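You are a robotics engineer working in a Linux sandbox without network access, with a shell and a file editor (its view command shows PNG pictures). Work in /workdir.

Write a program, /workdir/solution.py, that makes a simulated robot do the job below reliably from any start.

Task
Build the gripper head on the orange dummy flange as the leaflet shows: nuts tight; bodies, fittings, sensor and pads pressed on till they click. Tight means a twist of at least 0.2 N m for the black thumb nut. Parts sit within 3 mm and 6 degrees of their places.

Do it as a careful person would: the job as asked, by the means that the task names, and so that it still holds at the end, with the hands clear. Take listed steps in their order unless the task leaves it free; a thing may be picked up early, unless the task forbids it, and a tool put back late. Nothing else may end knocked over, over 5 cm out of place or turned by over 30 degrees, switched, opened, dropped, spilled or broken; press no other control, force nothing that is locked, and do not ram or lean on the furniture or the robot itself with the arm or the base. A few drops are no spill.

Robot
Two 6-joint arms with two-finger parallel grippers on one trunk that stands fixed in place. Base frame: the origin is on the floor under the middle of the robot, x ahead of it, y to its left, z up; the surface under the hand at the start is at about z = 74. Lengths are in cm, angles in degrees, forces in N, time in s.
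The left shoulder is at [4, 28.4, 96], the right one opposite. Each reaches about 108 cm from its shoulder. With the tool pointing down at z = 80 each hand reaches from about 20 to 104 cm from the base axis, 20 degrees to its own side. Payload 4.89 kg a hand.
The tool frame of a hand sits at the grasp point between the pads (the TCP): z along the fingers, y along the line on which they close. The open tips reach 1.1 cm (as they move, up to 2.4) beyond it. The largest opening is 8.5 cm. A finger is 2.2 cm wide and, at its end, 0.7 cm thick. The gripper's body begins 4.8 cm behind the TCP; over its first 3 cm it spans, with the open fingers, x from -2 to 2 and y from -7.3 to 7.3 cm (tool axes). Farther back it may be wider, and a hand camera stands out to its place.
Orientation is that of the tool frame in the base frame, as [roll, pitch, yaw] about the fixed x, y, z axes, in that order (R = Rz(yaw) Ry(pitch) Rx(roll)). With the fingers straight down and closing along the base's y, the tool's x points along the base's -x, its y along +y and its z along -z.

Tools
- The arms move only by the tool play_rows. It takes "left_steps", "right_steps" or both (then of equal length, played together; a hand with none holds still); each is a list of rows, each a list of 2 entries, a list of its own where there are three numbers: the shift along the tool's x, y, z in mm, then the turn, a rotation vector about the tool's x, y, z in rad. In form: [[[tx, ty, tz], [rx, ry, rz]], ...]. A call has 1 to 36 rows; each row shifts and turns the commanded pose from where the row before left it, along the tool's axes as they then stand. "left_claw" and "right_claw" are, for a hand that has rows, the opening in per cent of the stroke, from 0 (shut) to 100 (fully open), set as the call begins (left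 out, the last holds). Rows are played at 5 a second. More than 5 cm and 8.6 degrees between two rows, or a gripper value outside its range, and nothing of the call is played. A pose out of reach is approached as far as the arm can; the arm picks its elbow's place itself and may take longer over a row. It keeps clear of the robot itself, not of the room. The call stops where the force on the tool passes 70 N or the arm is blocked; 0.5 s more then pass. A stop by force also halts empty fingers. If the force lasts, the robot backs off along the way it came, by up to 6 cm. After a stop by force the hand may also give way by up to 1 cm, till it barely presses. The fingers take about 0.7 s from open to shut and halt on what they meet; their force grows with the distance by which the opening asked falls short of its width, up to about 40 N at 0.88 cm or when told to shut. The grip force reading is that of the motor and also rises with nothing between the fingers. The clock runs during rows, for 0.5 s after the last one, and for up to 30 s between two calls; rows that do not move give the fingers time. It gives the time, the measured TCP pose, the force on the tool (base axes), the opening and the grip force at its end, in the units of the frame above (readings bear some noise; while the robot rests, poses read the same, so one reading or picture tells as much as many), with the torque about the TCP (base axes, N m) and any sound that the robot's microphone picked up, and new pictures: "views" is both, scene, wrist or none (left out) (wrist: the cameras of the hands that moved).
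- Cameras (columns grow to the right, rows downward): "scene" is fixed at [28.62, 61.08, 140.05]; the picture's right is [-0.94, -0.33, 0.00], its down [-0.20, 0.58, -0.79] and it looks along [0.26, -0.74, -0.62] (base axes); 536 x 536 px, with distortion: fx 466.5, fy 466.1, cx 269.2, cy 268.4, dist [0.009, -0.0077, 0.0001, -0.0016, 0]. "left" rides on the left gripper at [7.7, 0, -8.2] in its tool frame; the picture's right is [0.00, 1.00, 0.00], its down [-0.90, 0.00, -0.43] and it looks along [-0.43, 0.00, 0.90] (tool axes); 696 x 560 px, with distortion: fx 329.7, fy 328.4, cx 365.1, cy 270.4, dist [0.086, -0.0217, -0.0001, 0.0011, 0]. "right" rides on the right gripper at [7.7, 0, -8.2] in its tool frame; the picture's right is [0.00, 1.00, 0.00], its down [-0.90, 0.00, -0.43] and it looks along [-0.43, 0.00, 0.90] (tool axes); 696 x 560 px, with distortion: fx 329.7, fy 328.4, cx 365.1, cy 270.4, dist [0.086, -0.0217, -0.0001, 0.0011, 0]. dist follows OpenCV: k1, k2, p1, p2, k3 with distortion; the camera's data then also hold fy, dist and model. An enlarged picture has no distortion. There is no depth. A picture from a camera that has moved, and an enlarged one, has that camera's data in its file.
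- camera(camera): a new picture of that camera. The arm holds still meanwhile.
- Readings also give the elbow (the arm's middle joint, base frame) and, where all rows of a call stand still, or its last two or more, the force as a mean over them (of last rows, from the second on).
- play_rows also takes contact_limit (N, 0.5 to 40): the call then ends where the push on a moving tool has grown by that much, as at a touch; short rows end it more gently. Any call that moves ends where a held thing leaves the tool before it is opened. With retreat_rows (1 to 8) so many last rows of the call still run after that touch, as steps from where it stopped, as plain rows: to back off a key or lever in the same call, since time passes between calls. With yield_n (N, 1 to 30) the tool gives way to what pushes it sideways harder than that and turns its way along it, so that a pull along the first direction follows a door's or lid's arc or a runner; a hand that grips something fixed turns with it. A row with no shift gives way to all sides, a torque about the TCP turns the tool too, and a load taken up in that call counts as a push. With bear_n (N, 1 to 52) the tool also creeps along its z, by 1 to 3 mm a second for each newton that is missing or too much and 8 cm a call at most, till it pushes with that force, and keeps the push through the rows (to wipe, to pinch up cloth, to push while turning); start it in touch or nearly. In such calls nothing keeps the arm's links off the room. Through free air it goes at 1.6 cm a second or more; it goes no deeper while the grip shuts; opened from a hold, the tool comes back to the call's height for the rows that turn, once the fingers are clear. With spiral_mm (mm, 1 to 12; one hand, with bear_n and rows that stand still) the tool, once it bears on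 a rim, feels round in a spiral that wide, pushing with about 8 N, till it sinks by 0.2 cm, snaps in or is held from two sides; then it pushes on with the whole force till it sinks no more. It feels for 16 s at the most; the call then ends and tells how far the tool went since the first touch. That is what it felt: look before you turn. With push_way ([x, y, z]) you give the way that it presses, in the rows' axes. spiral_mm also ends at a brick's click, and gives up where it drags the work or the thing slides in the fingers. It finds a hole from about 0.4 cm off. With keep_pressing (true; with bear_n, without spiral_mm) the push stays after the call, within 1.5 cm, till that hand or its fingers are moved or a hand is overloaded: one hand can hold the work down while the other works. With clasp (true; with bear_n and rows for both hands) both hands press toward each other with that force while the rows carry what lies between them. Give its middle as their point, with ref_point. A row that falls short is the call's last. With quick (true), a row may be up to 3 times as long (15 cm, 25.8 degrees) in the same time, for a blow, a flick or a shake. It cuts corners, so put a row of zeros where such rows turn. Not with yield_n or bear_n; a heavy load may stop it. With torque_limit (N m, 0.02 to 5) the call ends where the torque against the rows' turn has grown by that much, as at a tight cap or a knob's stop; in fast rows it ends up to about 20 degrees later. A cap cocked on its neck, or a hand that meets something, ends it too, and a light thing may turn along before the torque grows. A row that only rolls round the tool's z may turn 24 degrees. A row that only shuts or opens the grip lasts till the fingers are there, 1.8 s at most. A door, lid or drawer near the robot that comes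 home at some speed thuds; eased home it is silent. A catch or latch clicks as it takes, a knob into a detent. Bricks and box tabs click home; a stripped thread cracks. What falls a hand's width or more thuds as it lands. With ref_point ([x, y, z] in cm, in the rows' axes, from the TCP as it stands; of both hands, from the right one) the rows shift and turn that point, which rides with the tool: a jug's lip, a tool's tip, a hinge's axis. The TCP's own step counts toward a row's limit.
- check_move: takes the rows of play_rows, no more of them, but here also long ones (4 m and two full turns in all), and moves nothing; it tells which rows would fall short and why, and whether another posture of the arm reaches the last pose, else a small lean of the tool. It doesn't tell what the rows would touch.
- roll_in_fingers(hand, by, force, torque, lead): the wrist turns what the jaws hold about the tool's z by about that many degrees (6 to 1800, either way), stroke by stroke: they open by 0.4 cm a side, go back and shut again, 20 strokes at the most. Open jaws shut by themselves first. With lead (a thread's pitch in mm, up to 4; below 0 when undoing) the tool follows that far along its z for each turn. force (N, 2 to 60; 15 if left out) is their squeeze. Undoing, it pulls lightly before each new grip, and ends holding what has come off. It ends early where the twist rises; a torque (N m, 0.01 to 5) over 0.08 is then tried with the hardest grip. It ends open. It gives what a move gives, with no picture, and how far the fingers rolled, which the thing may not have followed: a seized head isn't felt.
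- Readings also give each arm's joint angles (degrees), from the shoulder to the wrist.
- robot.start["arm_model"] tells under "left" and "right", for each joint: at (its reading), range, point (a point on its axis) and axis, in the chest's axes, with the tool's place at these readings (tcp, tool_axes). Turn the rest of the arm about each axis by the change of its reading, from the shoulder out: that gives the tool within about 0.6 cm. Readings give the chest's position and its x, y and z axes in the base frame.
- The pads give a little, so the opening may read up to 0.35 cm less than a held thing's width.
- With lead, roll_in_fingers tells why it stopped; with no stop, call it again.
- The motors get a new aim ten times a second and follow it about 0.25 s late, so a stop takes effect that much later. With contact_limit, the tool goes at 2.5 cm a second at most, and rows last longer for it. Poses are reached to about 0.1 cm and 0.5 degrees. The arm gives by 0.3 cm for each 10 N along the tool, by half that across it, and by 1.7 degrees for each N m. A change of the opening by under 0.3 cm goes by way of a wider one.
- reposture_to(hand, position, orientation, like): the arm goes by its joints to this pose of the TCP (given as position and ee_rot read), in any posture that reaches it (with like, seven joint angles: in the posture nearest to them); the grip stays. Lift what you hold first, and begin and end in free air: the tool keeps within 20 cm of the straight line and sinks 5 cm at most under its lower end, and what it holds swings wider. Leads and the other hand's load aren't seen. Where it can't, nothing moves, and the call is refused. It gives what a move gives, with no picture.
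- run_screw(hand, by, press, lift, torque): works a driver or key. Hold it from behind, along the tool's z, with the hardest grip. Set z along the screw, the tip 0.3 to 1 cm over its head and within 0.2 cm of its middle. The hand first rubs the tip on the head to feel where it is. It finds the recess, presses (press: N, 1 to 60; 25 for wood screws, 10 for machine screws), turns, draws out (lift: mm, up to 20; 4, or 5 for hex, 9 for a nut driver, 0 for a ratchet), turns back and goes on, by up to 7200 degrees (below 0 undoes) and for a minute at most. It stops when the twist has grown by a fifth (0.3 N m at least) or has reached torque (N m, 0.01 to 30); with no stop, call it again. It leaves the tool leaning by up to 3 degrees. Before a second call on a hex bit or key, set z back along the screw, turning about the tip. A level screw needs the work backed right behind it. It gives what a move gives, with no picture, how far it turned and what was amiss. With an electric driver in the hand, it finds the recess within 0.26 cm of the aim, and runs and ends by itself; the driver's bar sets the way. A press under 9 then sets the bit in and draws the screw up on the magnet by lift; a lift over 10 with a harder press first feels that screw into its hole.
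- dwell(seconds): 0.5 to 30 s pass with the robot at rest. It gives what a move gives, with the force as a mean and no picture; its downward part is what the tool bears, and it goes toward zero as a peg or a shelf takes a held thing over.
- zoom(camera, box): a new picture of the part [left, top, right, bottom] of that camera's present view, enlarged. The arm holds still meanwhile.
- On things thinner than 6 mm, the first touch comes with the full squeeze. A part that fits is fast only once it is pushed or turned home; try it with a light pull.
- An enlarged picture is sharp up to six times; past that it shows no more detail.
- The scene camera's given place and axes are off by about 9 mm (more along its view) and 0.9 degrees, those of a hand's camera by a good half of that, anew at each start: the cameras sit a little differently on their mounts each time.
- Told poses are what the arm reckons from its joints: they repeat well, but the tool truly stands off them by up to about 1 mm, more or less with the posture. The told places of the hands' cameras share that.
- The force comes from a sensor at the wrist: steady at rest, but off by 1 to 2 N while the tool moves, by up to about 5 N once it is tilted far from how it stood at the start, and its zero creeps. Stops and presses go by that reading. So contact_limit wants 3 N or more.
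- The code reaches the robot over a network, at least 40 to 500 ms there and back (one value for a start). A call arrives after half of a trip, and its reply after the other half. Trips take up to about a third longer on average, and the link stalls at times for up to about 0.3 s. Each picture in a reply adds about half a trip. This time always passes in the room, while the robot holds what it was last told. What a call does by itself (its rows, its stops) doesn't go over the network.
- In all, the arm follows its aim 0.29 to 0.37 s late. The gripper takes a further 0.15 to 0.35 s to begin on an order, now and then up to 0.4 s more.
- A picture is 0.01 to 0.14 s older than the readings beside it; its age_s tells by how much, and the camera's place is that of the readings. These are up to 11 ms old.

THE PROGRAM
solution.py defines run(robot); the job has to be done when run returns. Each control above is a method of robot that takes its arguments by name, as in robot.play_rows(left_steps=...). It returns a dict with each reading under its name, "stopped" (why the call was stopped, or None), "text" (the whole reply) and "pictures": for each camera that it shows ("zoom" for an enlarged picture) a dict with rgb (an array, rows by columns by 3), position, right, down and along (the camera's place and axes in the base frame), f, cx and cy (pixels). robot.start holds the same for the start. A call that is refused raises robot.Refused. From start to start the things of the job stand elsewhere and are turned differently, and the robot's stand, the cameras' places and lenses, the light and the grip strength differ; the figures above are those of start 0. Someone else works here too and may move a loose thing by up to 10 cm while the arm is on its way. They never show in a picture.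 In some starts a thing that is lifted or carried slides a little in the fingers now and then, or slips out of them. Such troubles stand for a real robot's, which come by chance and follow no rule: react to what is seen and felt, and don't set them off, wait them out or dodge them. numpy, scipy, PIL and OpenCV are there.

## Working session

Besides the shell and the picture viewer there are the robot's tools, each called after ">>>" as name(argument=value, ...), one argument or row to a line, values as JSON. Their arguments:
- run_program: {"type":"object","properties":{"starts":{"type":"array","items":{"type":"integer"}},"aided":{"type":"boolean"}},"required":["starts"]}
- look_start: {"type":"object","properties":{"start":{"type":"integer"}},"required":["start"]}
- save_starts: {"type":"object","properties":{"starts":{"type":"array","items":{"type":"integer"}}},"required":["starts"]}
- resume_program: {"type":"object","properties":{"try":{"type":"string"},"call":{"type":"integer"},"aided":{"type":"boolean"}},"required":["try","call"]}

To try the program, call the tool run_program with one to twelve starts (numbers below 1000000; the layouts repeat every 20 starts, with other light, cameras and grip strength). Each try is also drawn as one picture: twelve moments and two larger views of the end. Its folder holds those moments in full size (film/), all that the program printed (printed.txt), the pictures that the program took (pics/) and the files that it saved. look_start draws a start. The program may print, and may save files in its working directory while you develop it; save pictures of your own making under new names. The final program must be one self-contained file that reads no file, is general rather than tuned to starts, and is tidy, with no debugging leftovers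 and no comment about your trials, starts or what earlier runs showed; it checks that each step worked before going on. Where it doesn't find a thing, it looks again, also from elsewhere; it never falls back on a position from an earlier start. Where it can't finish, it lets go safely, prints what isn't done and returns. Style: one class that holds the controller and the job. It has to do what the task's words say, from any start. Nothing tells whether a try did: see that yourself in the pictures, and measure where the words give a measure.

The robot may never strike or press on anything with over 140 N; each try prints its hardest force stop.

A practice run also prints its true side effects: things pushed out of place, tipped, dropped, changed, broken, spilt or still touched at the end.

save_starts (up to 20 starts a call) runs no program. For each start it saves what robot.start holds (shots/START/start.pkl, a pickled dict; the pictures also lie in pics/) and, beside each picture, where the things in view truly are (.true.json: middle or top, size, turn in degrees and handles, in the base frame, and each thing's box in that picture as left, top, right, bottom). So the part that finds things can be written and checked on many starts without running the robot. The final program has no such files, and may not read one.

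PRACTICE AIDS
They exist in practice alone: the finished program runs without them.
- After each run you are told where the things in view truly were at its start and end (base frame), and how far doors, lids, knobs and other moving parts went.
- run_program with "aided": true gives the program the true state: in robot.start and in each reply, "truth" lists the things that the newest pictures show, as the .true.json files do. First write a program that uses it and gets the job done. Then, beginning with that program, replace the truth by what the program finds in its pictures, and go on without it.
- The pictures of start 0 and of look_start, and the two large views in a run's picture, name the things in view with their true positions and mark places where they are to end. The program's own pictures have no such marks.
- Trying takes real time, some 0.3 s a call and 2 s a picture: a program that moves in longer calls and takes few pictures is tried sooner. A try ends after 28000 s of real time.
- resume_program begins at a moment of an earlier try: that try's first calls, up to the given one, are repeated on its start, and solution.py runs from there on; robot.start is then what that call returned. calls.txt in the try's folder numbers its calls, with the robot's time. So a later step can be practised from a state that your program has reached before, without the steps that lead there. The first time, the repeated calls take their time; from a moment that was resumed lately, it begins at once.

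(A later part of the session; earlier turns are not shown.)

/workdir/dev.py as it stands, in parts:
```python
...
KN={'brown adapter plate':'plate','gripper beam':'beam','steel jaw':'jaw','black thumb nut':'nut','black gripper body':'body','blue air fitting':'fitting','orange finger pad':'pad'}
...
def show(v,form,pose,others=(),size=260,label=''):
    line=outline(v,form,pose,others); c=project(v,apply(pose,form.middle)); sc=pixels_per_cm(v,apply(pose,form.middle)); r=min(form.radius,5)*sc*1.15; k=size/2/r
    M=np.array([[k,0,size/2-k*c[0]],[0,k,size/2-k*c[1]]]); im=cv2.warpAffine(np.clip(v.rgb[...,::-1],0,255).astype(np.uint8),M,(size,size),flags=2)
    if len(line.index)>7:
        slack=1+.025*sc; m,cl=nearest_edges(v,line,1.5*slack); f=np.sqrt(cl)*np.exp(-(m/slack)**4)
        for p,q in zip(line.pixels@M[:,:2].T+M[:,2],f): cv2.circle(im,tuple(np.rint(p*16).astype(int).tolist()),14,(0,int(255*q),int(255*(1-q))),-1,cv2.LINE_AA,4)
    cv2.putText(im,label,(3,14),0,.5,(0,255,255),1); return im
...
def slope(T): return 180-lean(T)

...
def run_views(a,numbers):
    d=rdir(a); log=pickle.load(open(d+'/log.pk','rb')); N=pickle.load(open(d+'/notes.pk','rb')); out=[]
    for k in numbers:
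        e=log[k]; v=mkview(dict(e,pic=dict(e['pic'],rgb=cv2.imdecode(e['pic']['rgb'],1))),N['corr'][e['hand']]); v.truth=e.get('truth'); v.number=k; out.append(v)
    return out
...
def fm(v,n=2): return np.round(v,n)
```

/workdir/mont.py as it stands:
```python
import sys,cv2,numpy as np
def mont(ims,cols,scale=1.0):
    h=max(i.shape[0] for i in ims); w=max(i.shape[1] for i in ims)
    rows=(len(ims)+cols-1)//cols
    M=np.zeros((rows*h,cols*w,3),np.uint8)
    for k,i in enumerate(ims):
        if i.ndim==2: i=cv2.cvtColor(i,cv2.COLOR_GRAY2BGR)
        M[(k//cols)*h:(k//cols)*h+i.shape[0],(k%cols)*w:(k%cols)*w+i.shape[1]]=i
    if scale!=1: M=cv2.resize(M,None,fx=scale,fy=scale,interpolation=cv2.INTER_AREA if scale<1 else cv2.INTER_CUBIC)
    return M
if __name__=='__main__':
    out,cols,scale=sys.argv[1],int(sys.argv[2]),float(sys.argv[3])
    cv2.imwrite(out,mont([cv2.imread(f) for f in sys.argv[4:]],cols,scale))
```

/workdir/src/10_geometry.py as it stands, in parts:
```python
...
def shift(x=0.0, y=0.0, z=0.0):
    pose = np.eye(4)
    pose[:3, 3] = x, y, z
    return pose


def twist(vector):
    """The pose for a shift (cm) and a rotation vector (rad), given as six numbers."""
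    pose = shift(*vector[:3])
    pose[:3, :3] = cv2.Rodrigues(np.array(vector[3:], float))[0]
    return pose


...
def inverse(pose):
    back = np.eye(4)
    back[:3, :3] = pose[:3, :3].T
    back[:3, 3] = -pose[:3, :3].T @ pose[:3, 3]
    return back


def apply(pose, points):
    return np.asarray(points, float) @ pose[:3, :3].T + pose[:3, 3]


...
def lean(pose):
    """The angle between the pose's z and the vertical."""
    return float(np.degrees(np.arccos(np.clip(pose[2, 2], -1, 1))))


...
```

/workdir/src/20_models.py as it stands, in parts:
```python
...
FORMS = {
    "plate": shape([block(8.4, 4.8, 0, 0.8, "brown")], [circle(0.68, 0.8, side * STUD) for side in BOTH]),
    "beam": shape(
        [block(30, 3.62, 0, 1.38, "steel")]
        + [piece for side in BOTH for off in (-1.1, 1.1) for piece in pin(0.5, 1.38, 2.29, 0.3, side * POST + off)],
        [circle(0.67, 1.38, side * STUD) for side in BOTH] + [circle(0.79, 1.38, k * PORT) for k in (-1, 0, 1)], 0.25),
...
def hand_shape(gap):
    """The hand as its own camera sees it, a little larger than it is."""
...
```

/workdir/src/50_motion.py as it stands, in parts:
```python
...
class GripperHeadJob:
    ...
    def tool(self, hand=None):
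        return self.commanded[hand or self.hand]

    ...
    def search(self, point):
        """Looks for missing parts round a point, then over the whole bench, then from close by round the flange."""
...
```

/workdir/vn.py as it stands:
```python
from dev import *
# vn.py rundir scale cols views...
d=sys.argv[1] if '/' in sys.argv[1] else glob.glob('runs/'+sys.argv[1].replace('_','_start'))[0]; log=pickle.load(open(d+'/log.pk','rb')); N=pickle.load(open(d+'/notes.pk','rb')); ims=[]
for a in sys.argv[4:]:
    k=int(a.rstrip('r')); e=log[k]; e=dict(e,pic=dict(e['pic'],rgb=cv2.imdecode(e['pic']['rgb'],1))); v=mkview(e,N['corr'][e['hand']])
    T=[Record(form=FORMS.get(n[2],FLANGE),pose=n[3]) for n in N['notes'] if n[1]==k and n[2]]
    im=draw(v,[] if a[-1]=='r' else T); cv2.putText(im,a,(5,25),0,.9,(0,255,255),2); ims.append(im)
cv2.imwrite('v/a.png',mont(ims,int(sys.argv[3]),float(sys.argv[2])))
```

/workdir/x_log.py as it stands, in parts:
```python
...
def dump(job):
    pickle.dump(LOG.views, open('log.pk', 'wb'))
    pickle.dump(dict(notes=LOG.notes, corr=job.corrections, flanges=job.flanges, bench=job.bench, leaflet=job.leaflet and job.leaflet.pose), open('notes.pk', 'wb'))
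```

```bash
cd /workdir; grep -n '!!' runs/014_start*/log.txt | sed 's/runs.014_start//;s/log.txt://' ; echo; awk '/^== 2[89][0-9] jaw|^== 3/{p=1} p' runs/014_start42/log.txt | cut -c1-170 | head -150
```

```text
20/48:!! the fingers did not close on the part
20/236:!! the part slipped out of the fingers
20/357:!! the part slipped out of the fingers
20/389:!! the part slipped out of the fingers
42/208:!! the part slipped out of the fingers
42/317:!! the part slipped out of the fingers
42/332:!! the part slipped out of the fingers
42/409:!! the part does not go in
42/434:    P("!!", setback)
43/41:!! no such part is found that can be gripped
43/60:    P("!!", setback)
44/63:!! the fingers met something
44/228:!! the part slipped out of the fingers
44/340:!! the part slipped out of the fingers
45/337:!! the part does not go in
47/332:!! the part does not go in
48/209:!! the fingers did not close on the part
49/200:!! the part slipped out of the fingers
49/337:!! the part does not go in
49/416:!! no such part is found that can be gripped
49/435:    P("!!", setback)
50/266:!! the fingers did not close on the part
50/275:!! the part is not where it was
50/452:!! the fingers met something
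50/463:!! the fingers met something
50/474:!! the fingers met something
50/496:    P("!!", setback)
51/371:!! no such part is found that can be gripped
51/390:    P("!!", setback)

== 294 jaw right cost 14 w 1.6 slopes 0,0 from [34.9 -21.5 76.5]
295 640s l  step=15 [37.8 -15.4 94.9] F[-0.6 0.0 0.4] g8.51  
296 643s r  step=14 claw=40.0 [36.0 -32.0 108.0] F[-0.2 -0.6 0.4] g3.43  
    * take jaw v72 d [-0.11 0.04 0.04] r [-0.0 -0.2 0.1] e 0.91 x 0.99 c 1.00 L 20
298 644s r  step=1 [34.9 -21.5 86.5] F[-0.1 -0.5 0.2] g3.43  
299 648s r  cont=5 step=15 [34.9 -21.4 86.5] F[-0.2 -0.4 0.3] g3.43  
300 650s r  step=1 claw=0.0 [34.9 -21.4 79.0] F[-0.2 -0.2 0.4] g1.58  
301 652s r  step=8 [34.9 -21.4 79.0] F[0.2 -0.6 -0.1] g0.00  
!! the part slipped out of the fingers
302 653s r  step=4 [34.9 -21.4 86.5] F[0.6 0.0 0.2] g0.00 STOP row 1: the held thing left the tool 
303 656s r  step=12 claw=100.0 [35.0 -21.5 86.5] F[1.2 -1.4 0.5] g8.51  
305 658s r  step=5 [37.9 -28.3 94.6] F[-0.2 -0.7 -0.1] g8.51  
306 663s l  step=19 claw=100.0 [36.0 32.0 108.0] F[-1.7 -1.1 -1.5] g8.51  
308 666s l  step=8 claw=100.0 [26.7 -23.1 94.3] F[-1.5 -1.2 0.4] g8.51  
    * found jaw v75 at [35.0 -21.5 76.5] lean 0 e 0.84 x 0.97 c 1.00 L 61
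== 309 jaw right cost 16 w 1.6 slopes 0,0 from [35.0 -21.5 76.5]
310 672s l  step=15 [37.6 -15.4 95.0] F[-1.4 -0.5 -1.2] g8.51  
311 676s r  step=16 claw=40.0 [36.0 -32.0 108.0] F[0.5 -0.7 0.5] g3.43  
    * take jaw v76 d [-0.02 0.01 0.02] r [0.0 -0.2 -0.3] e 0.91 x 0.98 c 1.00 L 21
313 677s r  step=1 [35.0 -21.5 86.5] F[0.2 -0.6 0.3] g3.43  
314 681s r  cont=5 step=16 [35.0 -21.5 86.5] F[0.3 -0.4 0.1] g3.43  
315 682s r  step=1 claw=0.0 [35.0 -21.5 79.0] F[-0.4 -0.2 0.8] g1.58  
316 685s r  step=8 [35.0 -21.5 79.0] F[0.4 -0.1 -0.8] g1.58  
317 689s r  step=17 [35.0 -21.5 86.5] F[0.5 0.0 -0.8] g1.58  
    * held jaw v77 d [-0.03 0.02 -0.02] r [-0.0 -0.7 -0.0] e 0.44 x 0.36 c 1.00 L 15
    * host body v77 d [0.04 -0.08 -0.01] r [0.0 -0.0 0.2] e 0.94 x 0.81 c 1.00 L 21
319 691s r  cont=6 step=6 [45.4 -24.2 92.4] F[0.6 -0.2 1.8] g1.58 STOP row 5: the force on the tool changed by as much as was asked 
    * held jaw v78 d [0.03 0.01 0.06] r [-0.0 -1.7 0.0] e 0.39 x 0.28 c 1.00 L 15
    * host body v78 d [0.03 -0.08 -0.03] r [0.0 -0.0 0.4] e 0.80 x 0.65 c 0.97 L 19
321 693s r  cont=6 step=3 [45.4 -24.2 90.5] F[0.3 -0.1 0.6] g1.58 STOP row 2: the force on the tool changed by as much as was asked 
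    * held jaw v79 d [-0.01 -0.01 0.04] r [0.0 -1.5 -0.1] e 0.37 x 0.31 c 1.00 L 15
    * host body v79 d [0.02 -0.07 -0.04] r [0.0 -0.1 0.2] e 0.85 x 0.70 c 1.00 L 19
323 694s r  cont=6 step=3 [45.4 -24.3 90.5] F[0.5 -0.5 -0.6] g1.58 STOP row 2: the force on the tool changed by as much as was asked 
    * held jaw v80 d [-0.02 -0.01 -0.04] r [-0.0 0.8 0.1] e 0.36 x 0.32 c 1.00 L 15
    * host body v80 d [0.02 -0.06 -0.03] r [0.0 -0.0 0.3] e 0.87 x 0.61 c 1.00 L 17
325 696s r  cont=6 step=3 [45.5 -24.3 90.4] F[0.3 0.0 0.0] g1.58  
326 698s r  cont=4 step=19 off[0.00 0.00 1.81] F[0.2 -0.4 0.9] g1.58 STOP row 6: the force on the tool changed by as much as was asked 
327 699s r  step=2 off[0.00 -0.02 1.63] F[-1.6 -1.3 -0.6] g1.58  
    * held jaw v81 d [0.06 -0.01 0.00] r [0.0 -0.7 -0.0] e 0.48 x 0.39 c 1.00 L 15
    * host body v81 d [0.01 -0.06 -0.02] r [0.0 -0.1 0.3] e 0.77 x 0.70 c 1.00 L 16
329 702s r  cont=4 step=19 off[-0.13 0.02 1.85] F[-0.3 -0.7 0.4] g1.58 STOP row 6: the force on the tool changed by as much as was asked 
330 703s r  step=2 off[-0.00 -0.02 1.64] F[0.6 -0.5 0.0] g1.58  
    * held jaw v82 d [0.01 -0.00 -0.01] r [-0.0 -0.1 0.0] e 0.49 x 0.39 c 1.00 L 15
    * host body v82 d [-0.00 -0.09 0.01] r [-0.0 -0.1 0.3] e 0.79 x 0.67 c 1.00 L 16
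332 705s r  cont=4 step=19 off[-0.10 0.02 1.89] F[-0.1 -0.3 0.4] g1.58 STOP row 5: the force on the tool changed by as much as was asked 
333 706s r  step=2 off[-0.00 -0.04 1.68] F[0.2 -0.4 -0.1] g1.58  
    * held jaw v83 d [0.01 -0.00 -0.02] r [-0.0 -0.1 0.0] e 0.49 x 0.39 c 1.00 L 15
    * host body v83 d [0.00 -0.08 0.01] r [-0.0 -0.1 0.3] e 0.81 x 0.74 c 1.00 L 16
335 708s r  cont=4 step=19 off[-0.08 0.04 1.89] F[-0.7 -0.3 0.2] g1.58 STOP row 5: the force on the tool changed by as much as was asked 
336 709s r  step=2 off[0.06 -0.04 1.67] F[-2.5 -0.7 -1.2] g1.58  
    * held jaw v84 d [0.05 -0.00 -0.02] r [0.0 0.1 -0.0] e 0.50 x 0.40 c 1.00 L 15
    * host body v84 d [0.01 -0.08 -0.00] r [0.0 -0.1 0.3] e 0.86 x 0.75 c 0.98 L 16
338 711s r  cont=4 step=19 off[-0.04 0.04 1.86] F[-0.5 -0.5 0.3] g1.58 STOP row 5: the force on the tool changed by as much as was asked 
339 712s r  step=2 off[-0.01 0.01 1.71] F[2.9 0.0 -1.0] g1.58  
    * held jaw v85 d [-0.02 -0.00 -0.03] r [-0.0 0.6 0.0] e 0.48 x 0.39 c 1.00 L 15
    * host body v85 d [0.00 -0.08 -0.01] r [-0.0 -0.1 0.3] e 0.75 x 0.56 c 1.00 L 15
341 714s r  cont=4 step=19 off[-0.13 -0.03 1.90] F[-1.1 -0.1 0.2] g1.58 STOP row 4: the force on the tool changed by as much as was asked 
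342 716s r  step=2 off[0.05 0.01 1.75] F[-3.1 0.0 -0.6] g1.58  
    * held jaw v86 d [0.11 -0.00 0.02] r [0.0 0.1 0.0] e 0.49 x 0.39 c 1.00 L 16
    * host body v86 d [0.01 -0.09 -0.00] r [-0.0 -0.1 0.3] e 0.77 x 0.65 c 1.00 L 16
344 718s r  cont=4 step=19 off[-0.00 0.03 1.74] F[-1.0 -1.1 0.8] g1.58 STOP row 6: the force on the tool changed by as much as was asked 
345 719s r  step=2 off[0.06 0.01 1.76] F[0.6 -3.3 -0.7] g1.58  
    * held jaw v87 d [0.01 -0.00 0.02] r [0.0 -0.2 -0.0] e 0.50 x 0.39 c 1.00 L 16
    * host body v87 d [0.02 -0.09 -0.00] r [0.0 -0.0 0.3] e 0.76 x 0.70 c 1.00 L 16
347 722s r  cont=4 step=19 off[-0.07 0.07 1.78] F[0.7 -0.4 1.3] g1.58 STOP row 6: the force on the tool changed by as much as was asked 
348 723s r  step=2 off[0.07 -0.03 1.71] F[0.1 -0.1 -0.6] g1.58  
    * held jaw v88 d [0.00 0.00 0.03] r [0.0 -0.3 0.0] e 0.49 x 0.38 c 1.00 L 16
    * host body v88 d [0.01 -0.08 0.00] r [0.0 -0.0 0.3] e 0.84 x 0.73 c 0.99 L 16
350 725s r  cont=4 step=19 off[-0.01 -0.03 1.83] F[0.7 -0.6 0.7] g1.58 STOP row 5: the force on the tool changed by as much as was asked 
351 726s r  step=2 off[0.05 0.01 1.69] F[1.3 -0.2 -0.6] g1.58  
    * held jaw v89 d [-0.01 -0.00 0.02] r [0.0 -0.0 0.0] e 0.46 x 0.41 c 1.00 L 17
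    * host body v89 d [0.01 -0.07 -0.01] r [0.0 -0.0 0.2] e 0.85 x 0.68 c 1.00 L 16
353 728s r  cont=4 step=19 off[-0.00 0.04 1.87] F[0.9 -0.5 0.8] g1.58 STOP row 5: the force on the tool changed by as much as was asked 
354 729s r  step=2 off[0.07 -0.04 1.67] F[2.7 0.6 -0.8] g1.58  
    * held jaw v90 d [-0.07 0.00 -0.01] r [-0.0 0.2 -0.0] e 0.49 x 0.41 c 1.00 L 16
    * host body v90 d [0.01 -0.07 -0.01] r [0.0 -0.0 0.2] e 0.77 x 0.66 c 1.00 L 16
356 731s r  cont=4 step=19 off[-0.05 -0.08 1.86] F[1.2 -0.5 0.9] g1.58 STOP row 6: the force on the tool changed by as much as was asked 
357 733s r  step=2 off[-0.14 -0.03 1.67] F[2.6 -1.7 -0.1] g1.58  
    * held jaw v91 d [0.06 -0.00 0.04] r [0.0 -0.7 -0.0] e 0.45 x 0.32 c 1.00 L 17
    * host body v91 d [0.01 -0.07 -0.00] r [0.0 -0.1 0.3] e 0.86 x 0.68 c 1.00 L 13
359 734s r  cont=6 step=2 off[-0.34 0.04 1.84] F[-2.0 -0.4 -1.1] g1.58  
    * held jaw v92 d [0.02 -0.00 0.01] r [0.0 0.5 -0.0] e 0.46 x 0.38 c 1.00 L 17
    * host body v92 d [0.03 -0.08 -0.01] r [-0.0 -0.0 0.3] e 0.85 x 0.64 c 1.00 L 13
361 736s r  cont=4 step=19 off[-0.20 -0.02 1.73] F[-1.7 -0.9 -0.4] g1.58 STOP row 4: the force on the tool changed by as much as was asked heard: pop
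362 737s r  step=2 off[0.38 0.03 1.85] F[-2.1 0.1 -0.8] g1.58  heard: snap
!! the part does not go in
Traceback (most recent call last):
  File "solution.py", line 1705, in build
    step(seat)
    ~~~~^^^^^^
  File "solution.py", line 1696, in advance
    self.mount(plan)
    ~~~~~~~~~~^^^^^^
  File "solution.py", line 1651, in mount
    self.insert(seat)
    ~~~~~~~~~~~^^^^^^
  File "solution.py", line 1565, in insert
    raise Setback("the part does not go in")
<run_path>.Setback: the part does not go in

During handling of the above exception, another exception occurred:

Traceback (most recent call last):
  File "solution.py", line 1784, in run
    job.run()
    ~~~~~~~^^
  File "solution.py", line 1721, in run
    if not self.build(seat):
           ~~~~~~~~~~^^^^^^
  File "solution.py", line 1708, in build
    P("!!", setback)
    ~^^^^^^^^^^^^^^^
  File "solution.py", line 1732, in P
    if LOG.bad.count(k) > 2 or 'no such' in str(a[1]): save_state(); raise RuntimeError('dev abort')
                                                                     ^^^^^^^^^^^^^^^^^^^^^^^^^^^^^^^
RuntimeError: dev abort
```

```bash
cd /workdir; grep -h 'held' runs/014_start*/log.txt | awk '{for(i=1;i<=NF;i++) if($i=="e") print $3, int($(i+1)*10)/10}' | sort | uniq -c | awk '{printf "%s %s:%s  ", $2,$3,$1} END{print ""}'; grep -H 'held' runs/014_start*/log.txt | awk '{for(i=1;i<=NF;i++) if($i=="e" && $(i+1)<0.68) print}' | sed 's/runs.014_start//;s/.log.txt://' | awk '{k=$1 $4; if(c[k]++<1) print}'; python vn.py 014_42 0.6 4 77 78 81 92
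```

```text
beam 0.9:22  body 0.8:11  body 0.9:44  fitting 0.5:1  fitting 0.6:25  fitting 0.7:25  fitting 0.8:6  jaw 0.3:3  jaw 0.4:11  jaw 0.5:4  jaw 0.6:26  jaw 0.7:40  jaw 0.8:25  jaw 0.9:1  nut 0.6:3  nut 0.7:32  nut 0.8:22  nut 0.9:1  pad 0.6:3  pad 0.7:16  pad 0.8:61  pad 0.9:10  plate 0.8:17  plate 0.9:5  sensor 0.4:4  sensor 0.5:31  sensor 0.6:13  sensor 0.7:5  sensor 0.8:4  
20    * held fitting v62 d [-0.10 0.02 0.01] r [0.1 -0.1 -0.1] e 0.66 x 0.63 c 0.60 L 18
20    * held sensor v68 d [0.00 0.00 0.01] r [0.0 0.1 -0.0] e 0.67 x 0.69 c 0.99 L 15
20    * held jaw v71 d [0.04 0.00 0.01] r [-0.1 -0.1 0.0] e 0.65 x 0.83 c 1.00 L 11
41    * held fitting v50 d [-0.05 0.02 0.02] r [0.1 -0.4 -0.1] e 0.61 x 0.63 c 0.65 L 18
42    * held sensor v61 d [-0.02 0.01 0.06] r [0.2 -0.2 -0.0] e 0.66 x 0.68 c 0.99 L 14
42    * held jaw v77 d [-0.03 0.02 -0.02] r [-0.0 -0.7 -0.0] e 0.44 x 0.36 c 1.00 L 15
44    * held fitting v58 d [-0.03 -0.01 0.02] r [-0.0 -0.1 0.0] e 0.67 x 0.72 c 0.74 L 18
44    * held sensor v68 d [0.03 -0.02 0.04] r [-0.0 -0.1 0.0] e 0.58 x 0.52 c 1.00 L 15
44    * held jaw v84 d [-0.01 -0.01 -0.01] r [-0.0 0.0 -0.1] e 0.62 x 0.78 c 1.00 L 12
45    * held fitting v52 d [-0.02 0.03 0.05] r [0.1 -0.4 -0.0] e 0.65 x 0.74 c 0.56 L 18
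45    * held jaw v60 d [-0.07 0.01 0.04] r [0.1 -0.2 -0.0] e 0.64 x 0.88 c 1.00 L 12
46    * held sensor v57 d [0.03 0.01 -0.04] r [0.1 1.3 -0.1] e 0.60 x 0.64 c 0.99 L 15
46    * held jaw v67 d [-0.01 0.01 0.01] r [0.0 0.1 0.0] e 0.66 x 0.88 c 1.00 L 11
47    * held fitting v55 d [-0.03 -0.01 0.04] r [-0.0 -0.3 0.0] e 0.57 x 0.71 c 0.73 L 18
47    * held sensor v59 d [-0.02 0.01 0.03] r [-0.1 -0.4 0.1] e 0.53 x 0.51 c 0.98 L 15
47    * held jaw v89 d [0.00 -0.00 -0.02] r [-0.0 0.4 -0.0] e 0.60 x 0.82 c 1.00 L 10
48    * held fitting v58 d [-0.10 0.00 -0.01] r [0.2 -0.4 -0.1] e 0.66 x 0.71 c 0.71 L 17
48    * held sensor v65 d [0.09 -0.02 0.01] r [-0.0 0.0 -0.0] e 0.59 x 0.71 c 0.99 L 14
49    * held nut v31 d [0.10 -0.00 0.02] r [-0.0 0.8 -0.0] e 0.67 x 0.76 c 1.00 L 12
49    * held sensor v61 d [0.11 -0.02 0.01] r [-0.1 0.7 -0.0] e 0.52 x 0.52 c 0.95 L 15
50    * held sensor v64 d [-0.03 -0.01 0.14] r [0.0 0.2 -0.1] e 0.62 x 0.66 c 0.98 L 18
51    * held fitting v54 d [0.00 0.00 0.05] r [0.2 -0.3 -0.0] e 0.64 x 0.76 c 0.58 L 18
51    * held sensor v63 d [0.07 0.01 -0.02] r [0.1 1.1 -0.1] e 0.48 x 0.52 c 0.87 L 16
```

View /workdir/v/a.png

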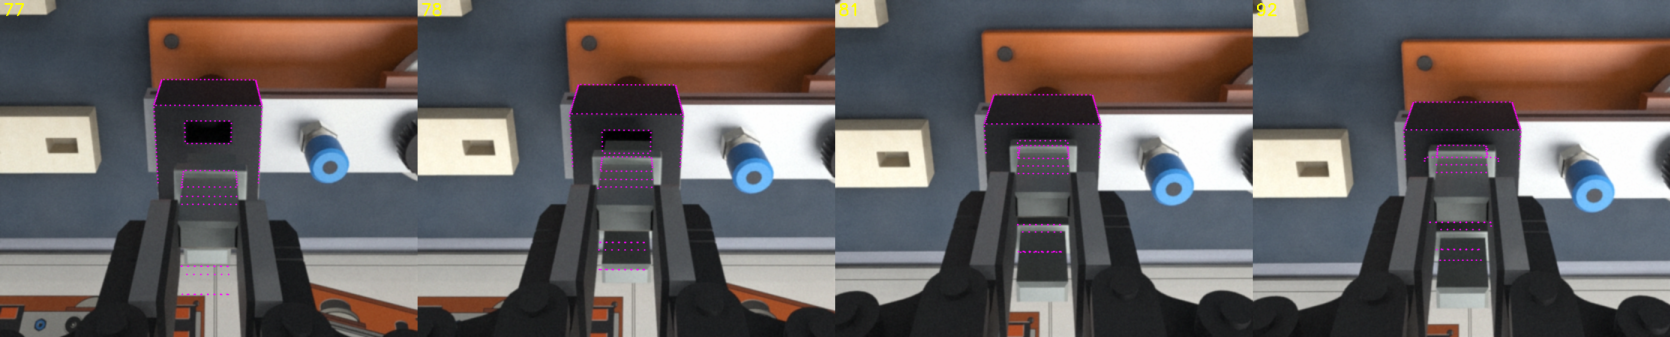

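```bash
cd /workdir; cat > t_slide.py <<'EOF'
from dev import *
KN2=dict(KN); 
for d in sorted(glob.glob('runs/'+sys.argv[1]+'_start*')):
    log=pickle.load(open(d+'/log.pk','rb')); N=pickle.load(open(d+'/notes.pk','rb'))
    last=None
    for tag,k,kind,pose,call in N['notes']:
        if tag!='held': continue
        e=log[k]; T=e['tool']; mid=apply(pose,FORMS[kind].middle)
        ts=[t for t in (e['truth'] or []) if KN2.get(t['name'],t['name'])==kind or (kind=='sensor' and 'sensor' in t['name'])]
        if not ts: continue
        t=min(ts,key=lambda t:np.linalg.norm(np.array(t['centre'])-mid))
        dd=T[:3,:3].T@(np.array(t['centre'])-mid)
        if np.linalg.norm(dd)>3: continue
        if np.linalg.norm(dd)>0.25 or abs(t['tilt']-lean(pose))>3:
            print(d[-2:],call,'v',k,kind,'true-fit (tool axes)',fm(dd),'tilt',t['tilt'],'fit lean',round(lean(pose),1),'slope',round(slope(T)))
EOF
python t_slide.py 014 | awk '{k=$1 $5; if(c[k]++<4) print}'
```

```text
41 322 v 80 pad true-fit (tool axes) [ 0.16 -0.12 -0.19] tilt 1 fit lean 0.4 slope 1
41 353 v 89 pad true-fit (tool axes) [ 0.16 -0.06 -0.23] tilt 0 fit lean 2.5 slope 2
41 355 v 90 pad true-fit (tool axes) [ 0.17 -0.08 -0.24] tilt 2 fit lean 1.6 slope 4
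42 318 v 77 jaw true-fit (tool axes) [-0.08  0.03  1.61] tilt 4 fit lean 0.5 slope 0
42 320 v 78 jaw true-fit (tool axes) [-0.16 -0.01  1.58] tilt 4 fit lean 2.2 slope 0
42 322 v 79 jaw true-fit (tool axes) [-0.14 -0.05  1.52] tilt 4 fit lean 2.7 slope 1
42 324 v 80 jaw true-fit (tool axes) [-0.08 -0.04  1.52] tilt 3 fit lean 0.5 slope 3
44 241 v 57 fitting true-fit (tool axes) [ 0.33  0.03 -0.13] tilt 1 fit lean 0.3 slope 0
44 243 v 58 fitting true-fit (tool axes) [ 0.33  0.07 -0.1 ] tilt 0 fit lean 0.3 slope 0
44 246 v 59 fitting true-fit (tool axes) [ 0.32  0.04 -0.13] tilt 0 fit lean 0.3 slope 0
44 249 v 60 fitting true-fit (tool axes) [ 0.38  0.03 -0.27] tilt 1 fit lean 0.4 slope 1
44 363 v 92 pad true-fit (tool axes) [ 0.24  0.1  -0.24] tilt 0 fit lean 1.6 slope 0
44 365 v 93 pad true-fit (tool axes) [ 0.3   0.17 -0.19] tilt 2 fit lean 0.5 slope 2
44 379 v 97 pad true-fit (tool axes) [ 0.3   0.08 -0.24] tilt 1 fit lean 0.7 slope 1
44 391 v 100 pad true-fit (tool axes) [ 0.31  0.14 -0.25] tilt 0 fit lean 1.3 slope 0
45 274 v 66 jaw true-fit (tool axes) [-0.04 -0.1   0.19] tilt 4 fit lean 0.2 slope 4
45 286 v 70 jaw true-fit (tool axes) [-0.08 -0.16  0.1 ] tilt 4 fit lean 0.1 slope 4
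45 289 v 71 jaw true-fit (tool axes) [-0.02 -0.08  0.09] tilt 4 fit lean 0.6 slope 4
45 292 v 72 jaw true-fit (tool axes) [-0.02 -0.07  0.04] tilt 4 fit lean 0.8 slope 4
46 53 v 24 plate true-fit (tool axes) [ 0.16 -0.08 -0.24] tilt 0 fit lean 0.1 slope 0
46 324 v 81 pad true-fit (tool axes) [-0.03 -0.06 -0.12] tilt 5 fit lean 0.6 slope 4
46 327 v 82 pad true-fit (tool axes) [-0.13 -0.11 -0.1 ] tilt 5 fit lean 0.6 slope 5
46 345 v 86 pad true-fit (tool axes) [ 0.16 -0.   -0.31] tilt 1 fit lean 1.7 slope 0
46 347 v 87 pad true-fit (tool axes) [ 0.08 -0.07 -0.37] tilt 2 fit lean 0.7 slope 1
47 399 v 103 pad true-fit (tool axes) [ 0.22  0.05 -0.25] tilt 2 fit lean 0.5 slope 3
47 402 v 104 pad true-fit (tool axes) [ 0.19  0.08 -0.3 ] tilt 3 fit lean 0.6 slope 3
47 405 v 105 pad true-fit (tool axes) [ 0.24  0.03 -0.27] tilt 3 fit lean 0.5 slope 3
47 408 v 106 pad true-fit (tool axes) [ 0.27  0.01 -0.34] tilt 3 fit lean 0.2 slope 3
49 52 v 24 plate true-fit (tool axes) [ 0.05 -0.03 -0.24] tilt 0 fit lean 0.3 slope 1
50 369 v 94 pad true-fit (tool axes) [ 0.08 -0.07 -0.21] tilt 0 fit lean 3.2 slope 0
50 371 v 95 pad true-fit (tool axes) [ 0.2  -0.04 -0.21] tilt 3 fit lean 1.2 slope 3
```

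```bash
cd /workdir; for s in 45:337 47:332 49:337; do S=${s%:*}; L=${s#*:}; echo "--- $S"; awk -v L=$L 'NR<=L{ if($0 ~ /^==/) {buf=""; n=0}; if(n++<26) buf=buf "\n" $0 } END{print buf}' runs/014_start$S/log.txt | sed 's/the force on the tool changed by as much as was asked/F/' | cut -c1-150; done
```

```text
--- 45

== 246 jaw right cost 7 w 0.8 slopes 0,0 from [58.1 -42.9 76.5]
247 545s r  step=12 claw=30.59 [72.0 -12.0 90.6] F[-0.2 -0.1 0.3] g2.56  
    * take jaw v59 d [-0.00 -0.01 -0.03] r [0.1 -0.3 -0.3] e 0.87 x 0.98 c 1.00 L 19
249 546s r  step=1 [58.1 -42.8 86.4] F[-0.3 0.0 -0.1] g2.56  
250 550s r  cont=5 step=16 [58.1 -42.9 86.6] F[-0.8 0.1 0.4] g2.56  
251 552s r  step=1 claw=0.0 [58.1 -42.9 79.1] F[-0.8 0.0 0.5] g0.80  
252 554s r  step=8 [58.1 -42.9 79.1] F[-0.4 0.0 -0.3] g0.80  
253 559s r  step=21 [58.1 -42.9 86.6] F[-0.5 0.0 -0.8] g0.80  
    * held jaw v60 d [-0.07 0.01 0.04] r [0.1 -0.2 -0.0] e 0.64 x 0.88 c 1.00 L 12
    * host body v60 d [-0.01 0.10 -0.04] r [0.0 0.0 0.4] e 0.87 x 0.92 c 0.99 L 47
255 561s r  cont=6 step=6 [73.5 -24.2 92.3] F[-0.7 0.1 0.2] g0.80  
    * held jaw v61 d [0.14 0.03 0.01] r [0.2 2.0 -0.1] e 0.64 x 0.63 c 1.00 L 12
    * host body v61 d [-0.02 0.09 -0.04] r [0.0 0.1 0.3] e 0.82 x 0.94 c 0.99 L 41
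257 564s r  cont=4 step=19 off[-0.04 -0.05 1.83] F[-0.1 -0.8 0.6] g0.80 STOP row 7: F 
258 565s r  step=3 off[0.10 0.02 1.53] F[0.0 0.0 -0.5] g0.80  
    * held jaw v62 d [0.01 0.01 0.00] r [0.2 0.7 -0.1] e 0.60 x 0.58 c 1.00 L 12
    * host body v62 d [-0.03 0.09 -0.03] r [0.0 0.1 0.3] e 0.86 x 0.94 c 0.99 L 41
260 567s r  cont=4 step=19 off[-0.11 -0.03 1.90] F[-0.7 -0.1 1.0] g0.80 STOP row 7: F 
261 568s r  step=2 off[0.03 0.07 1.62] F[-0.3 -0.2 -0.8] g0.80  
    * held jaw v63 d [0.00 0.00 0.00] r [0.1 0.6 -0.2] e 0.63 x 0.54 c 1.00 L 12
    * host body v63 d [-0.03 0.09 -0.03] r [0.0 0.1 0.3] e 0.84 x 0.94 c 0.99 L 42
263 571s r  cont=4 step=19 off[-0.02 0.03 1.83] F[-1.0 -0.9 -1.0] g0.80 STOP row 9: F 
264 572s r  step=3 off[0.04 -0.11 1.46] F[-0.7 0.0 -0.7] g0.80  
    * held jaw v64 d [-0.00 0.00 0.01] r [0.1 0.2 -0.3] e 0.58 x 0.56 c 1.00 L 12
    * host body v64 d [-0.04 0.08 -0.04] r [0.1 0.1 0.3] e 0.87 x 0.95 c 1.00 L 42
266 575s r  cont=4 step=19 off[-0.01 -0.08 1.94] F[0.0 -0.3 0.8] g0.80 STOP row 7: F 
--- 47

== 241 sensor right cost 19 w 1.3 slopes 15,15 from [80.0 -51.8 77.3]
242 520s r  step=17 claw=36.47 [71.8 -9.9 89.3] F[0.9 -0.2 1.4] g3.16  
    * take sensor v58 d [0.01 0.06 -0.04] r [0.1 -0.5 0.0] e 0.85 x 0.93 c 1.00 L 19
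244 522s r  step=1 [79.6 -51.6 87.0] F[0.8 -0.3 1.2] g3.16  
245 525s r  cont=5 step=15 [79.8 -51.6 87.0] F[0.1 0.6 1.1] g3.16  
246 527s r  step=1 claw=0.0 [79.8 -51.6 79.6] F[-0.4 0.5 1.1] g1.27  
247 529s r  step=8 [79.8 -51.6 79.6] F[0.7 0.0 0.2] g1.27  
248 534s r  step=20 [79.8 -51.6 87.0] F[-0.4 -0.2 1.0] g1.27  
    * held sensor v59 d [-0.02 0.01 0.03] r [-0.1 -0.4 0.1] e 0.53 x 0.51 c 0.98 L 15
    * host beam v59 d [-0.01 0.05 -0.02] r [0.0 0.0 0.1] e 0.98 x 0.45 c 0.99 L 48
250 537s r  cont=6 step=6 [71.9 -17.2 89.8] F[0.1 0.4 1.5] g1.27  
    * held sensor v60 d [0.02 0.00 -0.01] r [0.0 0.1 -0.0] e 0.56 x 0.49 c 0.98 L 16
    * host beam v60 d [-0.00 0.05 -0.07] r [0.0 0.1 0.1] e 0.97 x 0.43 c 1.00 L 41
252 540s r  cont=4 step=17 off[-0.02 0.02 1.37] F[0.0 0.6 0.7] g1.27 STOP row 13: F 
253 542s r  step=4 off[0.21 0.04 0.75] F[0.0 0.5 0.6] g1.27  
    * held sensor v61 d [0.01 -0.00 -0.01] r [0.0 0.1 -0.0] e 0.55 x 0.49 c 0.98 L 16
    * host beam v61 d [-0.03 0.07 -0.05] r [0.0 0.0 0.1] e 0.97 x 0.43 c 1.00 L 41
255 544s r  cont=4 step=17 off[-0.15 -0.08 1.55] F[0.1 0.3 0.9] g1.27 STOP row 9: F 
256 546s r  step=3 off[-0.01 -0.02 0.93] F[0.3 0.3 0.9] g1.27  
    * held sensor v62 d [0.01 -0.00 -0.01] r [0.0 -0.0 -0.0] e 0.58 x 0.53 c 0.98 L 16
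    * host beam v62 d [-0.02 0.07 -0.05] r [0.0 0.0 0.1] e 0.95 x 0.44 c 1.00 L 42
258 548s r  cont=4 step=17 off[-0.02 0.03 1.48] F[0.2 0.2 2.1] g1.27 STOP row 9: F 
259 550s r  step=3 off[-0.02 -0.00 0.94] F[0.1 0.5 0.7] g1.27  
    * held sensor v63 d [0.06 -0.01 -0.03] r [0.0 0.7 -0.0] e 0.51 x 0.50 c 0.98 L 17
    * host beam v63 d [-0.00 0.06 -0.06] r [0.0 0.1 0.1] e 0.98 x 0.48 c 1.00 L 41
261 553s r  cont=4 step=17 off[-0.18 -0.07 1.45] F[-1.3 -0.3 1.4] g1.27 STOP row 11: F 
--- 49

== 251 sensor right cost 4 w 1.3 slopes 0,0 from [78.8 -18.3 77.3]
252 566s r  step=7 claw=36.47 [72.0 -4.5 89.3] F[0.4 -0.1 -0.1] g3.08  
    * take sensor v60 d [0.05 0.04 -0.07] r [0.0 -0.6 -0.4] e 0.88 x 0.95 c 0.71 L 17
254 567s r  step=1 [78.8 -18.3 87.0] F[0.1 -0.4 -0.1] g3.08  
255 571s r  cont=5 step=16 [78.8 -18.3 87.1] F[0.9 -0.4 0.3] g3.08  
256 573s r  step=1 claw=0.0 [78.8 -18.3 79.6] F[0.5 -0.7 0.4] g1.24  
257 575s r  step=8 [78.8 -18.3 79.6] F[0.6 -0.7 -0.1] g1.24  
258 578s r  step=9 [78.8 -18.3 87.1] F[0.6 -0.2 0.4] g1.24  
    * held sensor v61 d [0.11 -0.02 0.01] r [-0.1 0.7 -0.0] e 0.52 x 0.52 c 0.95 L 15
    * host beam v61 d [-0.07 -0.04 -0.02] r [-0.0 0.1 -0.1] e 0.98 x 0.47 c 0.75 L 50
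260 580s r  cont=6 step=6 [72.0 -12.0 89.9] F[0.6 -0.8 0.0] g1.24  
    * held sensor v62 d [0.05 -0.01 0.02] r [-0.0 1.0 -0.0] e 0.55 x 0.54 c 0.96 L 15
    * host beam v62 d [-0.07 -0.04 -0.05] r [-0.0 0.2 -0.1] e 0.98 x 0.46 c 0.78 L 43
262 582s r  cont=4 step=17 off[-0.03 -0.03 1.37] F[0.4 0.0 0.7] g1.24 STOP row 7: F 
263 584s r  step=2 off[0.07 0.01 1.27] F[0.5 -0.3 -0.2] g1.24  
    * held sensor v63 d [-0.01 -0.00 0.01] r [0.0 0.1 -0.0] e 0.50 x 0.53 c 0.96 L 15
    * host beam v63 d [-0.07 -0.03 -0.04] r [-0.0 0.1 -0.1] e 0.98 x 0.44 c 0.79 L 43
265 586s r  cont=4 step=17 off[0.00 0.03 1.44] F[0.4 -0.6 1.0] g1.24 STOP row 7: F 
266 587s r  step=2 off[0.08 0.02 1.28] F[0.4 -0.1 -0.4] g1.24  
    * held sensor v64 d [0.00 -0.00 0.02] r [-0.0 0.4 -0.0] e 0.52 x 0.54 c 0.96 L 16
    * host beam v64 d [-0.07 -0.04 -0.03] r [-0.0 0.1 -0.1] e 0.97 x 0.46 c 0.80 L 43
268 589s r  cont=4 step=17 off[-0.06 -0.06 1.41] F[0.3 -0.6 0.7] g1.24 STOP row 8: F 
269 591s r  step=2 off[0.03 -0.04 1.24] F[0.8 -0.2 -0.4] g1.24  
    * held sensor v65 d [-0.01 0.00 0.04] r [-0.1 0.3 -0.0] e 0.55 x 0.51 c 0.96 L 16
    * host beam v65 d [-0.06 -0.05 -0.03] r [-0.0 0.1 -0.1] e 0.97 x 0.45 c 0.81 L 43
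271 593s r  cont=4 step=17 off[-0.12 0.05 1.42] F[0.4 -0.5 1.1] g1.24 STOP row 8: F 
```

```bash
cd /workdir; grep -l spir runs/*/log.txt runs/*/calls.txt 2>/dev/null | head; cat > t_pecks.py <<'EOF'
import glob,re,sys,collections
R=collections.defaultdict(list)
for d in sorted(glob.glob('runs/'+sys.argv[1]+'_start*')):
    txt=open(d+'/log.txt').read()
    for blk in txt.split('\n== ')[1:]:
        h=blk.split('\n')[0].split()
        if 'held' not in blk or 'DETOUR' in h: continue
        R[h[1]].append(f"{len(re.findall('cont=4 ',blk))}"+('('+d.split('start')[1]+':'+h[0]+')' if len(re.findall('cont=4 ',blk))>2 else ''))
for k,v in R.items(): print(k,' '.join(v))
EOF
python t_pecks.py 014; python vn.py 014_49 0.7 3 61 62 65r
```

```text
runs/008_start25/log.txt
plate 1 1 1 1 1 1 1 1 1 1 1
beam 1 1 1 1 1 1 1 1 1 1 1
nut 1 3(20:135) 1 3(41:121) 1 1 1 3(44:133) 1 2 1 1 1 1 1 1 1 3(49:121) 1 2 1 5(51:126)
body 2 0 1 2 1 1 0 2 1 0 1 1 1 2 1 5(47:173) 1 1 1 0 1 1 1 1 4(51:192) 1
fitting 1 2 1 1 2 1 4(44:233) 1 1 1 1 2 1 1 4(48:216) 4(48:239) 1 1 1 1 2 1
sensor 1 2 1 1 1 3(46:235) 13(47:241) 1 1 13(49:251) 1 1 3(51:264)
jaw 1 1 0 1 0 1 1 1 1 1 1 0 0 12(42:309) 1 0 1 1 1 13(45:246) 2 1 1 1 1 1 1 1 1 1 1 2 1 1 1 1 1 1 1 1 1 1 1 1 1 1
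pad 1 1 1 1 1 1 2 2 1 1 1 1 1 1 1 2 4(46:311) 1 1 1 1 6(47:389) 12(47:418) 1 3(48:332) 1 1 1 1 1 4(50:375)
```

View /workdir/v/a.png

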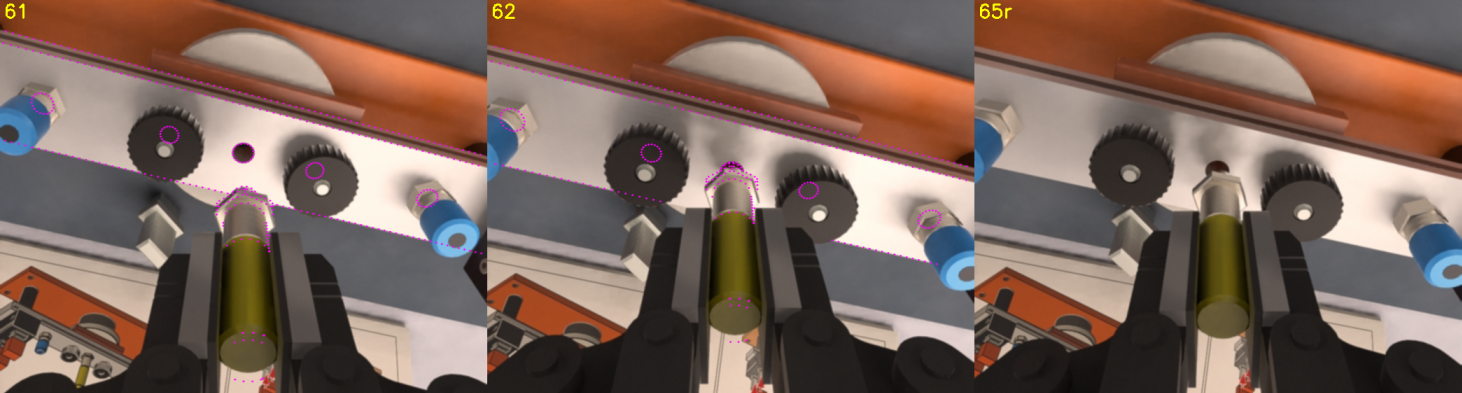

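```bash
cd /workdir; cat > t_slide.py <<'EOF'
from dev import *
import re,collections
R=collections.defaultdict(list); out=[]
for d in sorted(glob.glob('runs/'+sys.argv[1]+'_start*')):
    if not os.path.exists(d+'/notes.pk'): continue
    log=pickle.load(open(d+'/log.pk','rb')); N=pickle.load(open(d+'/notes.pk','rb')); txt=open(d+'/log.txt').read()
    first=False
    for tag,k,kind,pose,call in N['notes']:
        def tr(k,pose):
            mid=apply(pose,FORMS[kind].middle)
            ts=[t for t in (log[k].get('truth') or []) if KN.get(t['name'],t['name'])==kind or (kind=='sensor' and 'sensor' in t['name'])]
            t=min(ts,key=lambda t:np.linalg.norm(np.array(t['centre'])-mid),default=None)
            return (np.array(t['centre'])-mid,t) if t and np.linalg.norm(np.array(t['centre'])-mid)<2.5 else (None,None)
        if tag=='take': first=True; d0,_=tr(k,pose)
        if tag!='held': continue
        T=log[k]['tool']
        if first:
            m=re.search(rf'held {kind} v{k} d \[(.*?)\] r \[(.*?)\]',txt); dd=np.array(m[1].split(),float); r=np.radians(np.array(m[2].split(),float))
            mid=apply(pose,FORMS[kind].middle); nom=shift(*(mid-T[:3,:3]@dd))@twist([0,0,0,*(-T[:3,:3]@r)])@shift(*-mid)@pose
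            grip=inverse(T)@nom; out.append(dict(run=d,kind=kind,grip=grip,views=[],true=[]))
        e,t=tr(k,T@grip); out[-1]['views'].append(k); out[-1]['true'].append(None if t is None else (T[:3,:3].T@e,t['tilt'],lean(T@grip)))
        if first and t is not None:
            R[kind].append((d[-2:],k,T[:3,:3].T@e,t['tilt'],slope(T)))
        first=False
pickle.dump(out,open('held.pk','wb'))
for kind,v in R.items():
    med=np.median([x[2] for x in v],0); print(kind,len(v),'median',fm(med),'mad',fm(np.median(np.abs([x[2]-med for x in v]),0)))
    for x in v:
        if abs(x[2]-med)[2]>0.13 or abs(x[2]-med)[0]>0.25 or x[3]>1: print('   ',x[0],'v',x[1],fm(x[2]-med),'tilt',x[3],'slope',round(x[4]))
EOF
python t_slide.py '01[234]'; grep -h -B2 -A3 spir runs/008_start25/log.txt | cut -c1-220 | head -40
```

```text
plate 17 median [ 0.05 -0.   -0.07] mad [0.06 0.03 0.05]
    26 v 23 [ 0.01 -0.03  0.16] tilt 1 slope 0
beam 17 median [ 0.02 -0.03  0.01] mad [0.06 0.04 0.05]
    26 v 27 [-0.07  0.1   0.19] tilt 0 slope 0
    45 v 27 [ 0.1   0.1  -0.13] tilt 0 slope 0
nut 65 median [ 0.02 -0.03  0.02] mad [0.05 0.03 0.05]
    20 v 275 [-0.07 -0.03  0.01] tilt 179 slope 0
    20 v 278 [-0.08  0.01  0.09] tilt 180 slope 0
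    20 v 281 [0.   0.03 0.04] tilt 180 slope 0
    22 v 362 [-0.02  0.   -0.18] tilt 1 slope 0
    30 v 58 [-0.07 -0.07  0.16] tilt 0 slope 15
    45 v 31 [ 0.07  0.06 -0.14] tilt 1 slope 0
body 24 median [ 0.03 -0.   -0.06] mad [0.05 0.06 0.04]
    20 v 54 [-0.13  0.07  0.31] tilt 1 slope 0
    48 v 39 [0.01 0.05 0.13] tilt 0 slope 0
    48 v 47 [-0.01 -0.04  0.16] tilt 0 slope 0
    51 v 50 [ 0.   -0.01 -0.15] tilt 0 slope 15
fitting 24 median [ 0.04 -0.01 -0.03] mad [0.04 0.05 0.04]
    44 v 57 [ 0.31  0.03 -0.03] tilt 1 slope 0
jaw 45 median [ 0.04 -0.02 -0.07] mad [0.06 0.02 0.05]
    20 v 83 [ 0.02 -0.02 -0.16] tilt 0 slope 0
    42 v 65 [ 0.06 -0.02  0.2 ] tilt 0 slope 0
    42 v 77 [-0.15  0.06  1.66] tilt 4 slope 0
    45 v 87 [-0.09 -0.06  0.13] tilt 1 slope 15
    45 v 91 [-0.04  0.07  0.15] tilt 0 slope 30
    51 v 69 [-0.09  0.09 -0.14] tilt 0 slope 0
pad 35 median [ 0.04 -0.   -0.09] mad [0.05 0.04 0.04]
    33 v 96 [0.01 0.05 0.22] tilt 0 slope 30
    41 v 87 [-0.09 -0.01 -0.04] tilt 2 slope 0
    41 v 93 [-0.11 -0.02  0.18] tilt 0 slope 15
310 1059s r  contact_limit=4 steps=13 off[-0.06 0.03 2.10] F[0.2 -0.6 1.5] g2.32 STOP stopped in row 3 (right hand): the force on the tool changed by as much as was asked; the commanded pose now lies on the row's line, a
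311 1060s r  steps=2 off[-0.06 0.03 2.10] F[0.5 -0.1 1.0] g2.32  right joints allow a turn about the tool's z of: [170.0, -180.0]
312 1063s r  bear_n=8 spiral_mm=3 steps=3 off[-0.19 0.03 2.09] F[0.9 0.3 2.0] g2.28 STOP stopped in row 3 (right hand): it sank and bears again, or is held from two sides; the commanded pose is now the measured one right
313 1065s r  bear_n=8 steps=5 off[-0.09 0.04 2.06] F[-0.2 -0.3 7.0] g2.28  right joints allow a turn about the tool's z of: [170.0, -180.0]
314 1067s r  bear_n=16 steps=5 off[-0.08 0.05 2.03] F[-0.6 -1.1 16.4] g2.28  right joints allow a turn about the tool's z of: [170.0, -180.0]
315 1069s r  bear_n=28 steps=5 off[0.02 0.03 1.98] F[-0.7 -1.3 26.9] g2.28  right joints allow a turn about the tool's z of: [170.0, -180.0] / heard: pop
--
330 1094s r  contact_limit=4 steps=12 off[-0.01 0.01 2.00] F[-0.6 1.1 1.6] g1.48 STOP stopped in row 4 (right hand): the force on the tool changed by as much as was asked; the commanded pose now lies on the row's line, a
331 1096s r  steps=2 off[-0.01 0.01 2.01] F[-0.8 0.8 0.8] g1.48  right joints allow a turn about the tool's z of: [260.0, -80.0]
332 1101s r  bear_n=8 spiral_mm=3 steps=3 off[-0.10 -0.13 1.98] F[-0.1 0.5 2.9] g1.48 STOP stopped in row 3 (right hand): it sank and bears again, or is held from two sides; the commanded pose is now the measured one rig
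333 1102s r  bear_n=8 steps=5 off[-0.06 -0.13 1.96] F[-0.4 -0.2 7.5] g1.48  right joints allow a turn about the tool's z of: [260.0, -80.0]
334 1104s r  bear_n=16 steps=5 off[0.01 -0.18 1.94] F[-2.3 0.5 15.7] g1.48  right joints allow a turn about the tool's z of: [260.0, -80.0]
335 1106s r  bear_n=28 steps=5 off[-0.04 -0.17 0.18] F[-3.1 0.4 15.2] g1.48  right joints allow a turn about the tool's z of: [260.0, -80.0] / heard: snap
--
350 1137s r  contact_limit=4 steps=13 off[0.04 0.00 2.04] F[-1.0 0.4 1.7] g1.52 STOP stopped in row 4 (right hand): the force on the tool changed by as much as was asked; the commanded pose now lies on the row's line, as
351 1138s r  steps=2 off[0.04 0.00 2.04] F[-0.8 0.3 1.4] g1.52  right joints allow a turn about the tool's z of: [240.0, -100.0]
352 1141s r  bear_n=8 spiral_mm=3 steps=3 off[-0.06 -0.09 2.03] F[-0.7 1.0 2.1] g1.48 STOP stopped in row 3 (right hand): it sank and bears again, or is held from two sides; the commanded pose is now the measured one rig
353 1143s r  bear_n=8 steps=5 off[0.02 -0.10 2.00] F[-1.3 0.3 8.3] g1.48  right joints allow a turn about the tool's z of: [240.0, -100.0]
354 1145s r  bear_n=16 steps=5 off[0.04 -0.07 1.96] F[-1.8 0.7 15.6] g1.48  right joints allow a turn about the tool's z of: [240.0, -100.0] / heard: pop
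355 1147s r  bear_n=28 steps=5 off[0.14 -0.05 1.89] F[-2.2 1.2 27.2] g1.48  right joints allow a turn about the tool's z of: [240.0, -100.0]
```

```bash
cd /workdir; cat > /tmp/a.py <<'EOF'
from dev import *
H=pickle.load(open('held.pk','rb'))
ims=[]
for h in H:
    if h['kind']!='sensor': continue
    a=h['run'].split('/')[1].replace('_start','_'); v=run_views(a,h['views'][:1])[0]
    f=FORMS['sensor']; pose=v.tool@h['grip']; v.screens=[Record(form=hand_shape(1.5),pose=v.tool)]
    im=show(v,f,pose,size=420,label=a)[:,110:310]; ims.append(im)
print(sorted({t['name'] for t in v.truth}))
cv2.imwrite('v/a.png',mont(ims,7,1))
EOF
PYTHONPATH=. python /tmp/a.py
```

```text
Traceback (most recent call last):
  File "/tmp/a.py", line 1, in <module>
    from dev import *
  File "/workdir/dev.py", line 2, in <module>
    SRC=''.join(open(f).read() for f in sorted(glob.glob('/workdir/src/*.py'))); open('/tmp/all.py','w').write(SRC); exec(compile(SRC,'/tmp/all.py','exec'))
                                                                                                                     ~~~~^^^^^^^^^^^^^^^^^^^^^^^^^^^^^^^^^^^
  File "/tmp/all.py", line 12, in <module>
    import cv2
ModuleNotFoundError: No module named 'cv2'
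```

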